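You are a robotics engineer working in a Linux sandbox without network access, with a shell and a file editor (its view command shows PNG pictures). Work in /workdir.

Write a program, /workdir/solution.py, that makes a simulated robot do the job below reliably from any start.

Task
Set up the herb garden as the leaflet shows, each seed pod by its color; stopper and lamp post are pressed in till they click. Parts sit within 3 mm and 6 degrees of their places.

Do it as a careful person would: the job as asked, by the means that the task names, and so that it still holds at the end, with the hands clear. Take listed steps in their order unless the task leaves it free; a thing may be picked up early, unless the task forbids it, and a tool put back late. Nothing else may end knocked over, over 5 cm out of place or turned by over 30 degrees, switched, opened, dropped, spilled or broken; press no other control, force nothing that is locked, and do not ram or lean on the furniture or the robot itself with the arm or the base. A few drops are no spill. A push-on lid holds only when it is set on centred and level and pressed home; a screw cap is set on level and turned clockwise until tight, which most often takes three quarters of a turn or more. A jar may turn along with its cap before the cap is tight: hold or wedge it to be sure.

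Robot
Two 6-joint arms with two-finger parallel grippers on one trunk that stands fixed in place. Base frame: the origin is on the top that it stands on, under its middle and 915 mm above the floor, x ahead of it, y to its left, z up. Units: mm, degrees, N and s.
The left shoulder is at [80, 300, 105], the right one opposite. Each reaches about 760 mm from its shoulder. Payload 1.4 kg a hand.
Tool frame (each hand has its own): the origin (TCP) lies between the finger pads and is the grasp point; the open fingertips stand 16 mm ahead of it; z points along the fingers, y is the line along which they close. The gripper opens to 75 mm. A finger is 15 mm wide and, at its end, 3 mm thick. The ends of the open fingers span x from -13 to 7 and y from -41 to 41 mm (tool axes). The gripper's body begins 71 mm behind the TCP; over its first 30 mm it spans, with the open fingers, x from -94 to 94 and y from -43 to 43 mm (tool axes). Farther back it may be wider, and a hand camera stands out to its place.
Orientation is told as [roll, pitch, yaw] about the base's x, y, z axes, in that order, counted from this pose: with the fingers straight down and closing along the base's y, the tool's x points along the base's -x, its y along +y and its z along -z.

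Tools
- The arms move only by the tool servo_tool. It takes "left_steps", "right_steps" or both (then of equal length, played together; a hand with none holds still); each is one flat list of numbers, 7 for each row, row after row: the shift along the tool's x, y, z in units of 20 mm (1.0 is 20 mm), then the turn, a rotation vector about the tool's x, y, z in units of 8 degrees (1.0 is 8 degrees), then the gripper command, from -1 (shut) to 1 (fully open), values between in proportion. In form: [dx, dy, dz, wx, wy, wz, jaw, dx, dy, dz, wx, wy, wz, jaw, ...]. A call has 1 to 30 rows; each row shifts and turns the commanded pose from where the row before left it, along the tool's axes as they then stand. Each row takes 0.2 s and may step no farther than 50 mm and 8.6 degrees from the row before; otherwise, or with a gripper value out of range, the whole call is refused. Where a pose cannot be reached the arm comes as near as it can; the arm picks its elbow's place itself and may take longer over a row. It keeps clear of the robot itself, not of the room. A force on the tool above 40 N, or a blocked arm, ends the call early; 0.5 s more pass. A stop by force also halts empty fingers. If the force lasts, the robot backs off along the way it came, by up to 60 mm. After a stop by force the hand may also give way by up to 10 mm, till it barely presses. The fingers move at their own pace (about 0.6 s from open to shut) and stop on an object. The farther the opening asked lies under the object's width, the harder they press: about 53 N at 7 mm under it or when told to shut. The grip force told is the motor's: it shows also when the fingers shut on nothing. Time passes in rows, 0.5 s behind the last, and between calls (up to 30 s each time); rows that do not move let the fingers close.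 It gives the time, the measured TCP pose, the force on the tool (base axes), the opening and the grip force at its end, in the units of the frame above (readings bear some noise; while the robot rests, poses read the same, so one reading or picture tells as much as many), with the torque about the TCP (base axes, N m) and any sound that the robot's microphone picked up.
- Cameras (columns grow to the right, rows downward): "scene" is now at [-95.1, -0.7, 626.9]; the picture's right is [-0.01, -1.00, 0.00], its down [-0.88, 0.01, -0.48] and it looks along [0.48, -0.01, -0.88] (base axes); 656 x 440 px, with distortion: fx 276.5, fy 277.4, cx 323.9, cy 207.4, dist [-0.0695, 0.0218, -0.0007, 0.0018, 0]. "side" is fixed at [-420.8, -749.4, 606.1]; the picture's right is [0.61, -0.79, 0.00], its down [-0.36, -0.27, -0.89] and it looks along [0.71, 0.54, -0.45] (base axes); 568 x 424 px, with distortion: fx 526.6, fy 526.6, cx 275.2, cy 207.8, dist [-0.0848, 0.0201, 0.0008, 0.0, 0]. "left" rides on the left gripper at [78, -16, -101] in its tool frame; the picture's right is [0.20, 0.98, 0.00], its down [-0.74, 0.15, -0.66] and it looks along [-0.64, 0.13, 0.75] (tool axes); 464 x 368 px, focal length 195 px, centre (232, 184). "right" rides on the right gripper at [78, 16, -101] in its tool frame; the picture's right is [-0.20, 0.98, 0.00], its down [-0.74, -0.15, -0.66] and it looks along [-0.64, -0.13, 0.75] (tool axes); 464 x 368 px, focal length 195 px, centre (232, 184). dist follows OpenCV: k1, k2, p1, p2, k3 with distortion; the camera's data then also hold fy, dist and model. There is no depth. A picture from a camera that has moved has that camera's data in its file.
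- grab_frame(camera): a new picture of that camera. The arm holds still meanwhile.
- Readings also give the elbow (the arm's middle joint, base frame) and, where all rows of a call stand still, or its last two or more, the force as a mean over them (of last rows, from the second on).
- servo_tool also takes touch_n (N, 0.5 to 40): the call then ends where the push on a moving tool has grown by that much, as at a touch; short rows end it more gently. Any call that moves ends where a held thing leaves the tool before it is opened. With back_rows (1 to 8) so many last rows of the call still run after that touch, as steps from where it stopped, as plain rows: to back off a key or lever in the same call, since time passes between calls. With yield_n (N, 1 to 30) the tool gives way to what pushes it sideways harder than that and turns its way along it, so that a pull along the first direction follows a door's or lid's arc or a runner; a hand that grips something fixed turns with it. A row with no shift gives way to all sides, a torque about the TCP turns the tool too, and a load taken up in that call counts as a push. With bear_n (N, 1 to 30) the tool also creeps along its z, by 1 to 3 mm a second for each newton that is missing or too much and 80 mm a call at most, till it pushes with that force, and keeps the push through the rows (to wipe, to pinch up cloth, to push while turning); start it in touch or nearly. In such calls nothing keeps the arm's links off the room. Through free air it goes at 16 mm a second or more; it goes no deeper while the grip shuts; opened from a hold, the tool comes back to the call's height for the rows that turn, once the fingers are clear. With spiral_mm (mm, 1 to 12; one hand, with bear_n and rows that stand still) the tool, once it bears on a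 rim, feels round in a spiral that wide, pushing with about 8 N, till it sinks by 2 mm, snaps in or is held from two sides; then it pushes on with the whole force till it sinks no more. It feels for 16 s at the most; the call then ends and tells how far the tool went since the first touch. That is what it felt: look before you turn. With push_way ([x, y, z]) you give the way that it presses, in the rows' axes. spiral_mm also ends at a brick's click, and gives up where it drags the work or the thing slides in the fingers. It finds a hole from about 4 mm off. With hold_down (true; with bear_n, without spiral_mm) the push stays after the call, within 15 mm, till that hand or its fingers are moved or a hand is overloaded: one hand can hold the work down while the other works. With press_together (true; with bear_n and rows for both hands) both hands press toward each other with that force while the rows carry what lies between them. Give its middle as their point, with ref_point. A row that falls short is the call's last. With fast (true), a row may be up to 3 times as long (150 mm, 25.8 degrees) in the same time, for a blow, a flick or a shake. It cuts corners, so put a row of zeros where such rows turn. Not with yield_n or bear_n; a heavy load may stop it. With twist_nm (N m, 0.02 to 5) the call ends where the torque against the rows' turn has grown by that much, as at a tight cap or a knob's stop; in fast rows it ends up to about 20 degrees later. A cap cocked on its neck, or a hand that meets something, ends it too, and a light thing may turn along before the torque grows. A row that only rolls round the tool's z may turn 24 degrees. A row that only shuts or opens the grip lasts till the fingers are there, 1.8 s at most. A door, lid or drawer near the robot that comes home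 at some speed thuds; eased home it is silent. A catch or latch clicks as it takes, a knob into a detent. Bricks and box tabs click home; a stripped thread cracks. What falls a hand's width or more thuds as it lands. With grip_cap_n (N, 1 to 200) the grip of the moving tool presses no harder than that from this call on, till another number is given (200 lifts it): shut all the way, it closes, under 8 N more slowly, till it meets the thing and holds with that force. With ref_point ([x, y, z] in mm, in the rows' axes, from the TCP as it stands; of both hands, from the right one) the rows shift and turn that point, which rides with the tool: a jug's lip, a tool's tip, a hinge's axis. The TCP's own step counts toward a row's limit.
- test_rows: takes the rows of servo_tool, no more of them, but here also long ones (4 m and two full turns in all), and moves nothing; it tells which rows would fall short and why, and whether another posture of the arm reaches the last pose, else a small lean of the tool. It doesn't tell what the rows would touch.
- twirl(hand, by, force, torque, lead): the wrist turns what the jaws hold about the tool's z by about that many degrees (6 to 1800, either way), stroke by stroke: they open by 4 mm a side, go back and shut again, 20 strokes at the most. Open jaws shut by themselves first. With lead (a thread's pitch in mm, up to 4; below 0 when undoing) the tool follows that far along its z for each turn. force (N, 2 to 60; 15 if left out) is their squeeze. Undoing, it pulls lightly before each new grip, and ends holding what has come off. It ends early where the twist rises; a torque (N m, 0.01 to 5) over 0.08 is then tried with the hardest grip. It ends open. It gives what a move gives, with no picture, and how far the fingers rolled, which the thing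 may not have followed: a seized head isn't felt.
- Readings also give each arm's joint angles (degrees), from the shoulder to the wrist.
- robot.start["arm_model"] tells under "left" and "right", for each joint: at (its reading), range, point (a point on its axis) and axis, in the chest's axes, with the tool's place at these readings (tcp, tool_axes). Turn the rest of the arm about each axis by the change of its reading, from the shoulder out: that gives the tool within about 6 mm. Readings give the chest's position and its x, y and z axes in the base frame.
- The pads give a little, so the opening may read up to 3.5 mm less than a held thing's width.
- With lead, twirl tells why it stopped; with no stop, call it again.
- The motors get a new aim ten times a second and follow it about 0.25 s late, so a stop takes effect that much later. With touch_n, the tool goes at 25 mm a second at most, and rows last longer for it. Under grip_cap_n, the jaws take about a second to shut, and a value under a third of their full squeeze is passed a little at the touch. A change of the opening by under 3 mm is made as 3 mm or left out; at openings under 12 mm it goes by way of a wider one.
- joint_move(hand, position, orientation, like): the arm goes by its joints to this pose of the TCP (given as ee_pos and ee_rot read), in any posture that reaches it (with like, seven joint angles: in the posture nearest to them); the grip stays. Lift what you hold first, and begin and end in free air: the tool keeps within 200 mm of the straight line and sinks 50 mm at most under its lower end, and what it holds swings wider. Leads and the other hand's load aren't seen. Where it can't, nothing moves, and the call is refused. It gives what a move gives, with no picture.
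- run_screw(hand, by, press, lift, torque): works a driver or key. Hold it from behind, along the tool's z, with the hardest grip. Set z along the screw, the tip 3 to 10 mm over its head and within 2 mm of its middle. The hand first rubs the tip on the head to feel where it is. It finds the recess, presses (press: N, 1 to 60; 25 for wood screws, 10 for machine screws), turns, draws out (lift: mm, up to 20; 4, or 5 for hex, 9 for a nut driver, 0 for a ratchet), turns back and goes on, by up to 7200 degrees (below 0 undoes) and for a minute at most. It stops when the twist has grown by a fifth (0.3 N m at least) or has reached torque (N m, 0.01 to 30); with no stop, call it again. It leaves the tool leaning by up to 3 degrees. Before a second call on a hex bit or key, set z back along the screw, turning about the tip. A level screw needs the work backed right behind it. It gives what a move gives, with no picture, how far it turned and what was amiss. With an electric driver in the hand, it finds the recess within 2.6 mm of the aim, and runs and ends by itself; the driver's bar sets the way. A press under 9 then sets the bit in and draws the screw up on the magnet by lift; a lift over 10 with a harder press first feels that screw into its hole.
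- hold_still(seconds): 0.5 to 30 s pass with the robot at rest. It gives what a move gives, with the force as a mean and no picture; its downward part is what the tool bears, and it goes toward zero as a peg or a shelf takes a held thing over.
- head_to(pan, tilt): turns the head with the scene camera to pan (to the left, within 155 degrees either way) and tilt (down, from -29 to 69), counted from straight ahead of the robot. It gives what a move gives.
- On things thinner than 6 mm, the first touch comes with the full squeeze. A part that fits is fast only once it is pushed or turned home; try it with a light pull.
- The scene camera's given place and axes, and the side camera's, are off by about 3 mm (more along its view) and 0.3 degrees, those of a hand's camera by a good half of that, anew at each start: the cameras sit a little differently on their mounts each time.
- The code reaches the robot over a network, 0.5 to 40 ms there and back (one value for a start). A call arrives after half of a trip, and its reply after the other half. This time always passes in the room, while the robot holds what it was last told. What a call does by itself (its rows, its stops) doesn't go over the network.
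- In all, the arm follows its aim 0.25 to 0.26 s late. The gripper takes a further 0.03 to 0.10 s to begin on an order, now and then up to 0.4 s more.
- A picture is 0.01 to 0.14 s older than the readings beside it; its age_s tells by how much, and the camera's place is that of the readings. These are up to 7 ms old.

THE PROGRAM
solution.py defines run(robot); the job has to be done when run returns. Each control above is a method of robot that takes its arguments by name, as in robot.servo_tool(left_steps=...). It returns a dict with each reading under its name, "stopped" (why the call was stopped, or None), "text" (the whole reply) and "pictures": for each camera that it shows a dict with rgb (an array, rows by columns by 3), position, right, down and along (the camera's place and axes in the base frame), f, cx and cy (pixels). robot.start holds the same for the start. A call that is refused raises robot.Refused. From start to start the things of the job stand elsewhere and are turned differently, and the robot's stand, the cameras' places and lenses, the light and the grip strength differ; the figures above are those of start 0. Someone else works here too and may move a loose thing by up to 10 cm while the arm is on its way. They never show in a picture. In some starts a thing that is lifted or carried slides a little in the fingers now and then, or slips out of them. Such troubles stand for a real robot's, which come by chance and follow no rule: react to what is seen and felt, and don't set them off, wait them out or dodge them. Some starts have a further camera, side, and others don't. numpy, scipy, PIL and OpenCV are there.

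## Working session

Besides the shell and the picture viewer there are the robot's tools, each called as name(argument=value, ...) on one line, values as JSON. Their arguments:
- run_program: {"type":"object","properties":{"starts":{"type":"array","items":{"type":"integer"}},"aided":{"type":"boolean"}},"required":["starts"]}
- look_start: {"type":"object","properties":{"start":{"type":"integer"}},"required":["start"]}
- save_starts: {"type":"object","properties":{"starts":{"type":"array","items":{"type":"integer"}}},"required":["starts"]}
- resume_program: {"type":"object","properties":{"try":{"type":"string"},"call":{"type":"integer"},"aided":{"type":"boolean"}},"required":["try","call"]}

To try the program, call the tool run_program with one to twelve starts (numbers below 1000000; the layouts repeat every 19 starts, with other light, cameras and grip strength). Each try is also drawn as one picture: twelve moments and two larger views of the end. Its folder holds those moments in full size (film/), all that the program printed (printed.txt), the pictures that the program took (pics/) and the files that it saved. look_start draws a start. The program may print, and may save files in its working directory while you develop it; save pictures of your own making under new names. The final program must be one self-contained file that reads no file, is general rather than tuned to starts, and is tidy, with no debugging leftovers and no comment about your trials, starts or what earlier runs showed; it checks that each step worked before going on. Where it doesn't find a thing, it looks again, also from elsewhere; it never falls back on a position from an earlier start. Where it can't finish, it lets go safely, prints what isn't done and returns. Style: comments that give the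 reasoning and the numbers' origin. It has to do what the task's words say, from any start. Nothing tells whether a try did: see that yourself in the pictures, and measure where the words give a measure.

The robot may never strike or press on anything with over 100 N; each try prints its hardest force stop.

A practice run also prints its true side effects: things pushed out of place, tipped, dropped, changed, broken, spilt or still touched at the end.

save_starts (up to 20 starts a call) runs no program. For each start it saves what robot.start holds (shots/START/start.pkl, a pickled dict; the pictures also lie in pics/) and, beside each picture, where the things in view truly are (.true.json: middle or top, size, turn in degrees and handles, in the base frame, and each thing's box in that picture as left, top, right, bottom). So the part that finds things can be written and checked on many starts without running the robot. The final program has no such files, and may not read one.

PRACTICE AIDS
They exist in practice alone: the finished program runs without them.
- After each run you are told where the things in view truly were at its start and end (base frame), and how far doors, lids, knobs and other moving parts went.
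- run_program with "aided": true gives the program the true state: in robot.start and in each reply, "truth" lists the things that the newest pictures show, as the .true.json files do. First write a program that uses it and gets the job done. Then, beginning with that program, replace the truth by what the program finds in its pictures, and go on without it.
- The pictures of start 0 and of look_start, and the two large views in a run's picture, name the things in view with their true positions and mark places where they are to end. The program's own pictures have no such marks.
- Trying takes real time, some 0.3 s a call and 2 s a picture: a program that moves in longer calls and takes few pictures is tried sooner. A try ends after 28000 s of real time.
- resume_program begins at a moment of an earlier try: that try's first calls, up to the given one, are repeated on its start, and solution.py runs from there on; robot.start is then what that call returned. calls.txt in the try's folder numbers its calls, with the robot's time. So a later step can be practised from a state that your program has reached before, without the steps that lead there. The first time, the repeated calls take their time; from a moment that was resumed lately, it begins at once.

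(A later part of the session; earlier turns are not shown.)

run_program(starts=[202,203,208,209,200,212,213,214,215,216,217,218], aided=true)

```text
start 202: the program ran to its end; ended at 1006 s after 497 calls; force stops 0; side effects: none; picture: runs/043_start202/film.png
truly, at the start (base frame, mm): herb garden tank middle [274.0, 44.0, 38.0], turned -98.0 degrees; water pump middle [373.0, 252.0, 32.0], turned -91.0 degrees; pod deck middle [261.0, 354.0, 21.0], turned -91.0 degrees; basil seed pod middle [240.0, -426.0, 33.0], turned -86.0 degrees; clear dome middle [296.0, -303.0, 23.0], turned -86.0 degrees; chili seed pod middle [248.0, -546.0, 33.0], turned -86.0 degrees; clear dome middle [300.0, -363.0, 23.0], turned -86.0 degrees; dill seed pod middle [233.0, -307.0, 33.0], turned -86.0 degrees; clear dome middle [303.0, -423.0, 23.0], turned -86.0 degrees; thyme seed pod middle [237.0, -367.0, 33.0], turned -86.0 degrees; clear dome middle [307.0, -482.0, 23.0], turned -86.0 degrees; mint seed pod middle [244.0, -486.0, 33.0], turned -86.0 degrees; clear dome middle [311.0, -542.0, 23.0], turned -86.0 degrees; orange dipstick middle [376.0, 392.0, 42.0], turned -91.0 degrees; grow lamp hood middle [411.0, -416.0, 26.0], turned -86.0 degrees; teal filler stopper middle [375.0, 327.0, 21.0], turned -91.0 degrees
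truly, at the end (base frame, mm): herb garden tank middle [265.0, 43.0, 38.0], turned -81.0 degrees; water pump middle [282.0, 45.0, 31.0], turned -82.0 degrees; pod deck middle [253.0, 41.0, 78.0], turned -81.0 degrees; basil seed pod middle [213.0, 106.0, 61.0], turned -66.0 degrees; clear dome middle [272.0, 90.0, 90.0], turned -21.0 degrees; chili seed pod middle [223.0, 37.0, 61.0], turned -82.0 degrees; clear dome middle [285.0, 2.0, 90.0], turned -23.0 degrees; dill seed pod middle [234.0, -32.0, 61.0], turned -68.0 degrees; clear dome middle [213.0, 106.0, 90.0], turned 7.0 degrees; thyme seed pod middle [272.0, 89.0, 61.0], turned -79.0 degrees; clear dome middle [224.0, 37.0, 90.0], turned 24.0 degrees; mint seed pod middle [285.0, 1.0, 61.0], turned -81.0 degrees; clear dome middle [234.0, -32.0, 90.0], turned 8.0 degrees; orange dipstick middle [310.0, -39.0, 54.0], turned -141.0 degrees; grow lamp hood middle [287.0, 46.0, 212.0], turned -81.0 degrees; teal filler stopper middle [283.0, 135.0, 76.0], turned -51.0 degrees
calls 497 real 3091 cpu 158

start 203: the program ran to its end; ended at 1032 s after 513 calls; force stops 0; side effects: none; picture: runs/043_start203/film.png
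truly, at the start (base frame, mm): herb garden tank middle [258.0, 47.0, 38.0], turned -95.0 degrees; water pump middle [373.0, 260.0, 32.0], turned -95.0 degrees; pod deck middle [268.0, 368.0, 21.0], turned -95.0 degrees; basil seed pod middle [263.0, -414.0, 33.0], turned -93.0 degrees; clear dome middle [333.0, -298.0, 23.0], turned -93.0 degrees; chili seed pod middle [256.0, -534.0, 33.0], turned -93.0 degrees; clear dome middle [329.0, -358.0, 23.0], turned -93.0 degrees; dill seed pod middle [270.0, -294.0, 33.0], turned -93.0 degrees; clear dome middle [325.0, -418.0, 23.0], turned -93.0 degrees; thyme seed pod middle [266.0, -354.0, 33.0], turned -93.0 degrees; clear dome middle [322.0, -478.0, 23.0], turned -93.0 degrees; mint seed pod middle [259.0, -474.0, 33.0], turned -93.0 degrees; clear dome middle [318.0, -538.0, 23.0], turned -93.0 degrees; orange dipstick middle [385.0, 399.0, 42.0], turned -95.0 degrees; grow lamp hood middle [433.0, -424.0, 26.0], turned -93.0 degrees; teal filler stopper middle [379.0, 334.0, 21.0], turned -95.0 degrees
truly, at the end (base frame, mm): herb garden tank middle [250.0, 46.0, 38.0], turned -82.0 degrees; water pump middle [268.0, 48.0, 31.0], turned -82.0 degrees; pod deck middle [237.0, 43.0, 78.0], turned -82.0 degrees; basil seed pod middle [197.0, 107.0, 61.0], turned -86.0 degrees; clear dome middle [256.0, 90.0, 90.0], turned -30.0 degrees; chili seed pod middle [207.0, 38.0, 61.0], turned -78.0 degrees; clear dome middle [269.0, 1.0, 90.0], turned -22.0 degrees; dill seed pod middle [217.0, -31.0, 61.0], turned -81.0 degrees; clear dome middle [197.0, 107.0, 90.0], turned 8.0 degrees; thyme seed pod middle [256.0, 91.0, 61.0], turned -69.0 degrees; clear dome middle [207.0, 38.0, 90.0], turned 1.0 degrees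; mint seed pod middle [269.0, 1.0, 61.0], turned -87.0 degrees; clear dome middle [217.0, -32.0, 90.0], turned 8.0 degrees; orange dipstick middle [293.0, -38.0, 54.0], turned -140.0 degrees; grow lamp hood middle [273.0, 49.0, 212.0], turned -82.0 degrees; teal filler stopper middle [268.0, 136.0, 76.0], turned 143.0 degrees
calls 513 real 3173 cpu 153

start 208: the program ran to its end; ended at 983 s after 506 calls; force stops 0; side effects: none; picture: runs/043_start208/film.png
truly, at the start (base frame, mm): herb garden tank middle [298.0, 46.0, 38.0], turned -97.0 degrees; water pump middle [340.0, 245.0, 32.0], turned -95.0 degrees; pod deck middle [236.0, 355.0, 21.0], turned -95.0 degrees; basil seed pod middle [255.0, -430.0, 33.0], turned -90.0 degrees; clear dome middle [318.0, -310.0, 23.0], turned -90.0 degrees; chili seed pod middle [255.0, -550.0, 33.0], turned -90.0 degrees; clear dome middle [318.0, -370.0, 23.0], turned -90.0 degrees; dill seed pod middle [255.0, -310.0, 33.0], turned -90.0 degrees; clear dome middle [318.0, -430.0, 23.0], turned -90.0 degrees; thyme seed pod middle [255.0, -370.0, 33.0], turned -90.0 degrees; clear dome middle [318.0, -490.0, 23.0], turned -90.0 degrees; mint seed pod middle [255.0, -490.0, 33.0], turned -90.0 degrees; clear dome middle [318.0, -550.0, 23.0], turned -90.0 degrees; orange dipstick middle [353.0, 384.0, 42.0], turned -95.0 degrees; grow lamp hood middle [425.0, -430.0, 26.0], turned -90.0 degrees; teal filler stopper middle [347.0, 319.0, 21.0], turned -95.0 degrees
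truly, at the end (base frame, mm): herb garden tank middle [289.0, 42.0, 38.0], turned -84.0 degrees; pod deck middle [277.0, 40.0, 78.0], turned -84.0 degrees; basil seed pod middle [240.0, 106.0, 61.0], turned -85.0 degrees; clear dome middle [297.0, 88.0, 90.0], turned -15.0 degrees; chili seed pod middle [246.0, 37.0, 61.0], turned -85.0 degrees; clear dome middle [307.0, -1.0, 90.0], turned -23.0 degrees; dill seed pod middle [253.0, -33.0, 61.0], turned -84.0 degrees; clear dome middle [240.0, 106.0, 90.0], turned 5.0 degrees; thyme seed pod middle [297.0, 88.0, 61.0], turned -81.0 degrees; clear dome middle [247.0, 37.0, 90.0], turned 7.0 degrees; mint seed pod middle [307.0, -1.0, 61.0], turned -84.0 degrees; clear dome middle [254.0, -33.0, 90.0], turned 6.0 degrees; orange dipstick middle [330.0, -43.0, 54.0], turned -163.0 degrees; grow lamp hood middle [312.0, 45.0, 212.0], turned -85.0 degrees; teal filler stopper middle [312.0, 132.0, 76.0], turned -129.0 degrees; lamp post middle [358.0, 49.0, 131.0], turned -85.0 degrees
calls 506 real 3071 cpu 151

start 209: the program ran to its end; ended at 1176 s after 563 calls; force stops 0; side effects: none; picture: runs/043_start209/film.png
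truly, at the start (base frame, mm): herb garden tank middle [320.0, 60.0, 38.0], turned -88.0 degrees; water pump middle [352.0, 261.0, 32.0], turned -96.0 degrees; pod deck middle [248.0, 371.0, 21.0], turned -96.0 degrees; basil seed pod middle [262.0, -426.0, 33.0], turned -87.0 degrees; clear dome middle [319.0, -303.0, 23.0], turned -87.0 degrees; chili seed pod middle [268.0, -546.0, 33.0], turned -87.0 degrees; clear dome middle [322.0, -363.0, 23.0], turned -87.0 degrees; dill seed pod middle [256.0, -307.0, 33.0], turned -87.0 degrees; clear dome middle [325.0, -423.0, 23.0], turned -87.0 degrees; thyme seed pod middle [259.0, -366.0, 33.0], turned -87.0 degrees; clear dome middle [328.0, -483.0, 23.0], turned -87.0 degrees; mint seed pod middle [265.0, -486.0, 33.0], turned -87.0 degrees; clear dome middle [331.0, -543.0, 23.0], turned -87.0 degrees; orange dipstick middle [366.0, 400.0, 42.0], turned -96.0 degrees; grow lamp hood middle [432.0, -418.0, 26.0], turned -87.0 degrees; teal filler stopper middle [359.0, 335.0, 21.0], turned -96.0 degrees
truly, at the end (base frame, mm): herb garden tank middle [320.0, -194.0, 38.0], turned -87.0 degrees; water pump middle [337.0, -193.0, 31.0], turned -88.0 degrees; pod deck middle [307.0, -195.0, 78.0], turned -87.0 degrees; basil seed pod middle [273.0, -127.0, 61.0], turned -73.0 degrees; clear dome middle [329.0, -148.0, 90.0], turned -28.0 degrees; chili seed pod middle [277.0, -196.0, 61.0], turned -104.0 degrees; clear dome middle [334.0, -238.0, 90.0], turned -26.0 degrees; dill seed pod middle [280.0, -266.0, 61.0], turned -75.0 degrees; clear dome middle [273.0, -127.0, 90.0], turned 10.0 degrees; thyme seed pod middle [330.0, -148.0, 61.0], turned -84.0 degrees; clear dome middle [278.0, -197.0, 90.0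], turned -12.0 degrees; mint seed pod middle [335.0, -238.0, 61.0], turned -84.0 degrees; clear dome middle [281.0, -266.0, 90.0], turned 2.0 degrees; orange dipstick middle [355.0, -281.0, 54.0], turned -94.0 degrees; grow lamp hood middle [433.0, -453.0, 26.0], turned -87.0 degrees; teal filler stopper middle [346.0, -105.0, 76.0], turned -132.0 degrees
Trouble with the post: the tank cannot be found
Trouble with the post: the fingers missed it
Trouble with the post: the fingers missed it
Trouble with the post: the fingers missed it
Trouble with the post: the fingers missed it
Trouble with the post: the fingers missed it
Trouble with the post: the fingers missed it
Stopped, as seven attempts failed. Not done: post, hood.
calls 563 real 3598 cpu 213

start 200: the program ran to its end; ended at 994 s after 492 calls; force stops 0; side effects: none; picture: runs/043_start200/film.png
truly, at the start (base frame, mm): herb garden tank middle [306.0, 53.0, 38.0], turned -91.0 degrees; water pump middle [383.0, 239.0, 32.0], turned -90.0 degrees; pod deck middle [269.0, 339.0, 21.0], turned -90.0 degrees; basil seed pod middle [254.0, -431.0, 33.0], turned -85.0 degrees; clear dome middle [305.0, -306.0, 23.0], turned -85.0 degrees; chili seed pod middle [265.0, -550.0, 33.0], turned -85.0 degrees; clear dome middle [311.0, -365.0, 23.0], turned -85.0 degrees; dill seed pod middle [243.0, -311.0, 33.0], turned -85.0 degrees; clear dome middle [316.0, -425.0, 23.0], turned -85.0 degrees; thyme seed pod middle [248.0, -371.0, 33.0], turned -85.0 degrees; clear dome middle [322.0, -485.0, 23.0], turned -85.0 degrees; mint seed pod middle [259.0, -491.0, 33.0], turned -85.0 degrees; clear dome middle [327.0, -545.0, 23.0], turned -85.0 degrees; orange dipstick middle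 [383.0, 379.0, 42.0], turned -90.0 degrees; grow lamp hood middle [423.0, -415.0, 26.0], turned -85.0 degrees; teal filler stopper middle [383.0, 314.0, 21.0], turned -90.0 degrees
truly, at the end (base frame, mm): herb garden tank middle [293.0, 48.0, 38.0], turned -81.0 degrees; water pump middle [310.0, 50.0, 31.0], turned -81.0 degrees; pod deck middle [281.0, 46.0, 78.0], turned -81.0 degrees; basil seed pod middle [240.0, 110.0, 61.0], turned -82.0 degrees; clear dome middle [298.0, 95.0, 90.0], turned -37.0 degrees; chili seed pod middle [251.0, 41.0, 61.0], turned -81.0 degrees; clear dome middle [313.0, 5.0, 90.0], turned -21.0 degrees; dill seed pod middle [262.0, -28.0, 61.0], turned -100.0 degrees; clear dome middle [239.0, 110.0, 90.0], turned -6.0 degrees; thyme seed pod middle [299.0, 94.0, 61.0], turned -81.0 degrees; clear dome middle [251.0, 41.0, 90.0], turned 24.0 degrees; mint seed pod middle [314.0, 5.0, 61.0], turned -80.0 degrees; clear dome middle [262.0, -29.0, 90.0], turned 6.0 degrees; orange dipstick middle [338.0, -34.0, 54.0], turned -119.0 degrees; grow lamp hood middle [316.0, 52.0, 212.0], turned -81.0 degrees; teal filler stopper middle [310.0, 140.0, 76.0], turned 144.0 degrees
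calls 492 real 3111 cpu 147

start 212: the program ran to its end; ended at 1020 s after 507 calls; force stops 0; side effects: none; picture: runs/043_start212/film.png
truly, at the start (base frame, mm): herb garden tank middle [322.0, 39.0, 38.0], turned -80.0 degrees; water pump middle [335.0, 252.0, 32.0], turned -94.0 degrees; pod deck middle [228.0, 360.0, 21.0], turned -94.0 degrees; basil seed pod middle [245.0, -433.0, 33.0], turned -87.0 degrees; clear dome middle [302.0, -310.0, 23.0], turned -87.0 degrees; chili seed pod middle [250.0, -553.0, 33.0], turned -87.0 degrees; clear dome middle [305.0, -370.0, 23.0], turned -87.0 degrees; dill seed pod middle [239.0, -313.0, 33.0], turned -87.0 degrees; clear dome middle [308.0, -430.0, 23.0], turned -87.0 degrees; thyme seed pod middle [242.0, -373.0, 33.0], turned -87.0 degrees; clear dome middle [311.0, -490.0, 23.0], turned -87.0 degrees; mint seed pod middle [248.0, -493.0, 33.0], turned -87.0 degrees; clear dome middle [313.0, -550.0, 23.0], turned -87.0 degrees; orange dipstick middle [345.0, 392.0, 42.0], turned -94.0 degrees; grow lamp hood middle [415.0, -425.0, 26.0], turned -87.0 degrees; teal filler stopper middle [340.0, 327.0, 21.0], turned -94.0 degrees
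truly, at the end (base frame, mm): herb garden tank middle [321.0, 39.0, 38.0], turned -80.0 degrees; water pump middle [338.0, 42.0, 31.0], turned -79.0 degrees; pod deck middle [309.0, 37.0, 78.0], turned -80.0 degrees; basil seed pod middle [268.0, 100.0, 61.0], turned -88.0 degrees; clear dome middle [327.0, 86.0, 90.0], turned -10.0 degrees; chili seed pod middle [280.0, 31.0, 61.0], turned -99.0 degrees; clear dome middle [342.0, -4.0, 90.0], turned -7.0 degrees; dill seed pod middle [292.0, -38.0, 61.0], turned -69.0 degrees; clear dome middle [269.0, 100.0, 90.0], turned 6.0 degrees; thyme seed pod middle [328.0, 86.0, 61.0], turned -85.0 degrees; clear dome middle [281.0, 32.0, 90.0], turned 12.0 degrees; mint seed pod middle [343.0, -4.0, 61.0], turned -72.0 degrees; clear dome middle [293.0, -38.0, 90.0], turned 13.0 degrees; orange dipstick middle [368.0, -42.0, 54.0], turned -159.0 degrees; grow lamp hood middle [344.0, 44.0, 212.0], turned -81.0 degrees; teal filler stopper middle [337.0, 131.0, 76.0], turned -125.0 degrees
calls 507 real 3220 cpu 151

start 213: the program ran to its end; ended at 1007 s after 503 calls; force stops 0; side effects: none; picture: runs/043_start213/film.png
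truly, at the start (base frame, mm): herb garden tank middle [314.0, 45.0, 38.0], turned -90.0 degrees; water pump middle [375.0, 249.0, 32.0], turned -91.0 degrees; pod deck middle [263.0, 352.0, 21.0], turned -91.0 degrees; basil seed pod middle [245.0, -413.0, 33.0], turned -91.0 degrees; clear dome middle [310.0, -295.0, 23.0], turned -91.0 degrees; chili seed pod middle [243.0, -533.0, 33.0], turned -91.0 degrees; clear dome middle [309.0, -355.0, 23.0], turned -91.0 degrees; dill seed pod middle [247.0, -293.0, 33.0], turned -91.0 degrees; clear dome middle [308.0, -415.0, 23.0], turned -91.0 degrees; thyme seed pod middle [246.0, -353.0, 33.0], turned -91.0 degrees; clear dome middle [307.0, -475.0, 23.0], turned -91.0 degrees; mint seed pod middle [244.0, -473.0, 33.0], turned -91.0 degrees; clear dome middle [306.0, -535.0, 23.0], turned -91.0 degrees; orange dipstick middle [378.0, 389.0, 42.0], turned -91.0 degrees; grow lamp hood middle [416.0, -416.0, 26.0], turned -91.0 degrees; teal filler stopper middle [377.0, 324.0, 21.0], turned -91.0 degrees
truly, at the end (base frame, mm): herb garden tank middle [305.0, 42.0, 38.0], turned -83.0 degrees; water pump middle [322.0, 44.0, 31.0], turned -84.0 degrees; pod deck middle [293.0, 40.0, 78.0], turned -83.0 degrees; basil seed pod middle [255.0, 106.0, 61.0], turned -57.0 degrees; clear dome middle [313.0, 89.0, 90.0], turned -36.0 degrees; chili seed pod middle [263.0, 37.0, 61.0], turned -97.0 degrees; clear dome middle [324.0, -2.0, 90.0], turned -26.0 degrees; dill seed pod middle [271.0, -33.0, 61.0], turned -93.0 degrees; clear dome middle [256.0, 106.0, 90.0], turned 6.0 degrees; thyme seed pod middle [313.0, 88.0, 61.0], turned -63.0 degrees; clear dome middle [263.0, 37.0, 90.0], turned 0.0 degrees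; mint seed pod middle [324.0, -2.0, 61.0], turned -107.0 degrees; clear dome middle [272.0, -33.0, 90.0], turned 3.0 degrees; orange dipstick middle [346.0, -42.0, 54.0], turned 42.0 degrees; grow lamp hood middle [328.0, 45.0, 212.0], turned -85.0 degrees; teal filler stopper middle [326.0, 133.0, 76.0], turned 141.0 degrees
calls 503 real 3144 cpu 154

start 214: the program ran to its end; ended at 960 s after 488 calls; force stops 0; side effects: none; picture: runs/043_start214/film.png
truly, at the start (base frame, mm): herb garden tank middle [307.0, 27.0, 38.0], turned -109.0 degrees; water pump middle [378.0, 258.0, 32.0], turned -88.0 degrees; pod deck middle [260.0, 354.0, 21.0], turned -88.0 degrees; basil seed pod middle [238.0, -413.0, 33.0], turned -91.0 degrees; clear dome middle [304.0, -295.0, 23.0], turned -91.0 degrees; chili seed pod middle [236.0, -533.0, 33.0], turned -91.0 degrees; clear dome middle [303.0, -355.0, 23.0], turned -91.0 degrees; dill seed pod middle [241.0, -293.0, 33.0], turned -91.0 degrees; clear dome middle [301.0, -415.0, 23.0], turned -91.0 degrees; thyme seed pod middle [240.0, -353.0, 33.0], turned -91.0 degrees; clear dome middle [300.0, -475.0, 23.0], turned -91.0 degrees; mint seed pod middle [237.0, -473.0, 33.0], turned -91.0 degrees; clear dome middle [299.0, -534.0, 23.0], turned -91.0 degrees; orange dipstick middle [373.0, 398.0, 42.0], turned -88.0 degrees; grow lamp hood middle [409.0, -417.0, 26.0], turned -91.0 degrees; teal filler stopper middle [375.0, 333.0, 21.0], turned -88.0 degrees
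truly, at the end (base frame, mm): herb garden tank middle [296.0, 27.0, 38.0], turned -88.0 degrees; water pump middle [314.0, 27.0, 31.0], turned -89.0 degrees; pod deck middle [284.0, 26.0, 78.0], turned -88.0 degrees; basil seed pod middle [252.0, 95.0, 61.0], turned -89.0 degrees; clear dome middle [307.0, 72.0, 90.0], turned -29.0 degrees; chili seed pod middle [253.0, 25.0, 61.0], turned -88.0 degrees; clear dome middle [309.0, -18.0, 90.0], turned -28.0 degrees; dill seed pod middle [255.0, -45.0, 61.0], turned -89.0 degrees; clear dome middle [252.0, 95.0, 90.0], turned 2.0 degrees; thyme seed pod middle [308.0, 72.0, 61.0], turned -88.0 degrees; clear dome middle [253.0, 25.0, 90.0], turned 2.0 degrees; mint seed pod middle [310.0, -18.0, 61.0], turned -89.0 degrees; clear dome middle [255.0, -44.0, 90.0], turned 2.0 degrees; orange dipstick middle [330.0, -61.0, 54.0], turned -130.0 degrees; grow lamp hood middle [319.0, 29.0, 212.0], turned -89.0 degrees; teal filler stopper middle [325.0, 116.0, 76.0], turned 167.0 degrees
calls 488 real 2982 cpu 149

start 215: the program ran to its end; ended at 1020 s after 519 calls; force stops 0; side effects: none; picture: runs/043_start215/film.png
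truly, at the start (base frame, mm): herb garden tank middle [307.0, 50.0, 38.0], turned -93.0 degrees; water pump middle [361.0, 255.0, 32.0], turned -95.0 degrees; pod deck middle [256.0, 364.0, 21.0], turned -95.0 degrees; basil seed pod middle [234.0, -423.0, 33.0], turned -91.0 degrees; clear dome middle [298.0, -303.0, 23.0], turned -91.0 degrees; chili seed pod middle [232.0, -543.0, 33.0], turned -91.0 degrees; clear dome middle [297.0, -363.0, 23.0], turned -91.0 degrees; dill seed pod middle [235.0, -303.0, 33.0], turned -91.0 degrees; clear dome middle [297.0, -423.0, 23.0], turned -91.0 degrees; thyme seed pod middle [234.0, -363.0, 33.0], turned -91.0 degrees; clear dome middle [296.0, -483.0, 23.0], turned -91.0 degrees; mint seed pod middle [233.0, -483.0, 33.0], turned -91.0 degrees; clear dome middle [295.0, -543.0, 23.0], turned -91.0 degrees; orange dipstick middle [373.0, 394.0, 42.0], turned -95.0 degrees; grow lamp hood middle [404.0, -425.0, 26.0], turned -91.0 degrees; teal filler stopper middle [368.0, 330.0, 21.0], turned -95.0 degrees
truly, at the end (base frame, mm): herb garden tank middle [295.0, 43.0, 38.0], turned -83.0 degrees; water pump middle [312.0, 46.0, 31.0], turned -84.0 degrees; pod deck middle [283.0, 41.0, 78.0], turned -83.0 degrees; basil seed pod middle [244.0, 107.0, 61.0], turned -86.0 degrees; clear dome middle [304.0, 90.0, 90.0], turned -41.0 degrees; chili seed pod middle [254.0, 37.0, 61.0], turned -89.0 degrees; clear dome middle [315.0, 0.0, 90.0], turned -30.0 degrees; dill seed pod middle [262.0, -32.0, 61.0], turned -86.0 degrees; clear dome middle [245.0, 106.0, 90.0], turned 9.0 degrees; thyme seed pod middle [304.0, 89.0, 61.0], turned -83.0 degrees; clear dome middle [254.0, 37.0, 90.0], turned 6.0 degrees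; mint seed pod middle [314.0, 0.0, 61.0], turned -70.0 degrees; clear dome middle [262.0, -32.0, 90.0], turned 1.0 degrees; orange dipstick middle [338.0, -40.0, 54.0], turned -138.0 degrees; grow lamp hood middle [318.0, 47.0, 212.0], turned -84.0 degrees; teal filler stopper middle [316.0, 134.0, 76.0], turned 157.0 degrees
calls 519 real 3188 cpu 152

start 216: the program ran to its end; ended at 1017 s after 509 calls; force stops 0; side effects: none; picture: runs/043_start216/film.png
truly, at the start (base frame, mm): herb garden tank middle [335.0, 35.0, 38.0], turned -92.0 degrees; water pump middle [352.0, 241.0, 32.0], turned -98.0 degrees; pod deck middle [253.0, 356.0, 21.0], turned -98.0 degrees; basil seed pod middle [231.0, -418.0, 33.0], turned -92.0 degrees; clear dome middle [298.0, -300.0, 23.0], turned -92.0 degrees; chili seed pod middle [226.0, -537.0, 33.0], turned -92.0 degrees; clear dome middle [296.0, -360.0, 23.0], turned -92.0 degrees; dill seed pod middle [235.0, -298.0, 33.0], turned -92.0 degrees; clear dome middle [294.0, -420.0, 23.0], turned -92.0 degrees; thyme seed pod middle [233.0, -358.0, 33.0], turned -92.0 degrees; clear dome middle [291.0, -480.0, 23.0], turned -92.0 degrees; mint seed pod middle [228.0, -477.0, 33.0], turned -92.0 degrees; clear dome middle [289.0, -540.0, 23.0], turned -92.0 degrees; orange dipstick middle [372.0, 379.0, 42.0], turned -98.0 degrees; grow lamp hood middle [401.0, -424.0, 26.0], turned -92.0 degrees; teal filler stopper middle [363.0, 315.0, 21.0], turned -98.0 degrees
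truly, at the end (base frame, mm): herb garden tank middle [330.0, 33.0, 38.0], turned -81.0 degrees; water pump middle [346.0, 36.0, 31.0], turned -81.0 degrees; pod deck middle [318.0, 31.0, 78.0], turned -81.0 degrees; basil seed pod middle [277.0, 96.0, 61.0], turned -89.0 degrees; clear dome middle [336.0, 79.0, 90.0], turned -60.0 degrees; chili seed pod middle [288.0, 26.0, 61.0], turned -93.0 degrees; clear dome middle [350.0, -10.0, 90.0], turned -5.0 degrees; dill seed pod middle [299.0, -43.0, 61.0], turned -89.0 degrees; clear dome middle [276.0, 95.0, 90.0], turned 3.0 degrees; thyme seed pod middle [337.0, 79.0, 61.0], turned -87.0 degrees; clear dome middle [288.0, 26.0, 90.0], turned -25.0 degrees; mint seed pod middle [350.0, -10.0, 61.0], turned -76.0 degrees; clear dome middle [298.0, -43.0, 90.0], turned -25.0 degrees; orange dipstick middle [375.0, -50.0, 54.0], turned 4.0 degrees; grow lamp hood middle [352.0, 37.0, 212.0], turned -81.0 degrees; teal filler stopper middle [347.0, 124.0, 76.0], turned 159.0 degrees
calls 509 real 3221 cpu 152

start 217: the program ran to its end; ended at 1023 s after 519 calls; force stops 0; side effects: none; picture: runs/043_start217/film.png
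truly, at the start (base frame, mm): herb garden tank middle [314.0, 30.0, 38.0], turned -104.0 degrees; water pump middle [345.0, 238.0, 32.0], turned -89.0 degrees; pod deck middle [230.0, 336.0, 21.0], turned -89.0 degrees; basil seed pod middle [253.0, -424.0, 33.0], turned -88.0 degrees; clear dome middle [312.0, -302.0, 23.0], turned -88.0 degrees; chili seed pod middle [257.0, -544.0, 33.0], turned -88.0 degrees; clear dome middle [314.0, -362.0, 23.0], turned -88.0 degrees; dill seed pod middle [249.0, -304.0, 33.0], turned -88.0 degrees; clear dome middle [316.0, -422.0, 23.0], turned -88.0 degrees; thyme seed pod middle [251.0, -364.0, 33.0], turned -88.0 degrees; clear dome middle [318.0, -482.0, 23.0], turned -88.0 degrees; mint seed pod middle [255.0, -484.0, 33.0], turned -88.0 degrees; clear dome middle [320.0, -542.0, 23.0], turned -88.0 degrees; orange dipstick middle [343.0, 378.0, 42.0], turned -89.0 degrees; grow lamp hood middle [424.0, -419.0, 26.0], turned -88.0 degrees; teal filler stopper middle [344.0, 313.0, 21.0], turned -89.0 degrees
truly, at the end (base frame, mm): herb garden tank middle [309.0, 31.0, 38.0], turned -88.0 degrees; water pump middle [326.0, 32.0, 31.0], turned -88.0 degrees; pod deck middle [297.0, 30.0, 78.0], turned -88.0 degrees; basil seed pod middle [264.0, 98.0, 61.0], turned -80.0 degrees; clear dome middle [320.0, 76.0, 90.0], turned -41.0 degrees; chili seed pod middle [267.0, 30.0, 61.0], turned -89.0 degrees; clear dome middle [324.0, -14.0, 90.0], turned -30.0 degrees; dill seed pod middle [270.0, -41.0, 61.0], turned -89.0 degrees; clear dome middle [264.0, 97.0, 90.0], turned 15.0 degrees; thyme seed pod middle [321.0, 76.0, 61.0], turned -85.0 degrees; clear dome middle [267.0, 30.0, 90.0], turned 3.0 degrees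; mint seed pod middle [324.0, -14.0, 61.0], turned -90.0 degrees; clear dome middle [270.0, -41.0, 90.0], turned 2.0 degrees; orange dipstick middle [343.0, -57.0, 54.0], turned -159.0 degrees; grow lamp hood middle [332.0, 32.0, 212.0], turned -88.0 degrees; teal filler stopper middle [338.0, 119.0, 76.0], turned -132.0 degrees
calls 519 real 3205 cpu 168

start 218: the program ran to its end; ended at 1151 s after 586 calls; force stops 0; side effects: none; picture: runs/043_start218/film.png
truly, at the start (base frame, mm): herb garden tank middle [288.0, 17.0, 38.0], turned -55.0 degrees; water pump middle [360.0, 246.0, 32.0], turned -94.0 degrees; pod deck middle [254.0, 354.0, 21.0], turned -94.0 degrees; basil seed pod middle [258.0, -419.0, 33.0], turned -87.0 degrees; clear dome middle [314.0, -296.0, 23.0], turned -87.0 degrees; chili seed pod middle [265.0, -539.0, 33.0], turned -87.0 degrees; clear dome middle [318.0, -356.0, 23.0], turned -87.0 degrees; dill seed pod middle [251.0, -299.0, 33.0], turned -87.0 degrees; clear dome middle [321.0, -415.0, 23.0], turned -87.0 degrees; thyme seed pod middle [255.0, -359.0, 33.0], turned -87.0 degrees; clear dome middle [324.0, -475.0, 23.0], turned -87.0 degrees; mint seed pod middle [262.0, -479.0, 33.0], turned -87.0 degrees; clear dome middle [328.0, -535.0, 23.0], turned -87.0 degrees; orange dipstick middle [371.0, 385.0, 42.0], turned -94.0 degrees; grow lamp hood middle [428.0, -409.0, 26.0], turned -87.0 degrees; teal filler stopper middle [366.0, 321.0, 21.0], turned -94.0 degrees
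truly, at the end (base frame, mm): herb garden tank middle [298.0, 14.0, 38.0], turned -78.0 degrees; water pump middle [315.0, 18.0, 31.0], turned -78.0 degrees; pod deck middle [285.0, 12.0, 78.0], turned -78.0 degrees; basil seed pod middle [240.0, 74.0, 61.0], turned -74.0 degrees; clear dome middle [299.0, 62.0, 90.0], turned -33.0 degrees; chili seed pod middle [255.0, 6.0, 61.0], turned -78.0 degrees; clear dome middle [318.0, -27.0, 90.0], turned -33.0 degrees; dill seed pod middle [269.0, -63.0, 61.0], turned -77.0 degrees; clear dome middle [240.0, 74.0, 90.0], turned 4.0 degrees; thyme seed pod middle [300.0, 62.0, 61.0], turned -90.0 degrees; clear dome middle [254.0, 5.0, 90.0], turned -11.0 degrees; mint seed pod middle [319.0, -27.0, 61.0], turned -89.0 degrees; clear dome middle [270.0, -62.0, 90.0], turned 1.0 degrees; orange dipstick middle [346.0, -65.0, 54.0], turned -151.0 degrees; grow lamp hood middle [320.0, 20.0, 212.0], turned -80.0 degrees; teal filler stopper middle [309.0, 107.0, 76.0], turned 161.0 degrees
Trouble with the dome: it has slid in the fingers
calls 586 real 3522 cpu 173
```

```bash
cd /workdir; cp -r src src_043; python dev/sum.py 043 2>&1 | cut -c1-220 | head -80
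```

```text
043_start200 last: hood | hood rock
043_start202 last: hood | dipstick tight24.3
043_start203 last: hood | dome-red lost; dome-red spot-dome*2
043_start208 last: hood | dipstick tight21.8; purple w-purple; dome-red lost; dome-red spot-dome
043_start209 last: post | pump x2; post w-post*2; post REFUTED; post ask; post spot-tank*7; post!the tank cannot be found; post w-hand; post w-post; post again; post!the fingers missed it*6
043_start212 last: hood | deck ask
043_start213 last: hood | hood rock
043_start214 last: hood | 
043_start215 last: hood | yellow x2; hood rock
043_start216 last: hood | dipstick w-dipstick; dome-green lost; dome-green spot-dome*2; post rock
043_start217 last: hood | deck ask; dipstick tight18.9; dipstick x3; post rock
043_start218 last: hood | dome-green w-dome*2; dome-green ASTRAY; dome-green!it has slid in the fingers; dome-green x2; dome-yellow lost; dome-yellow spot-dome*2
```

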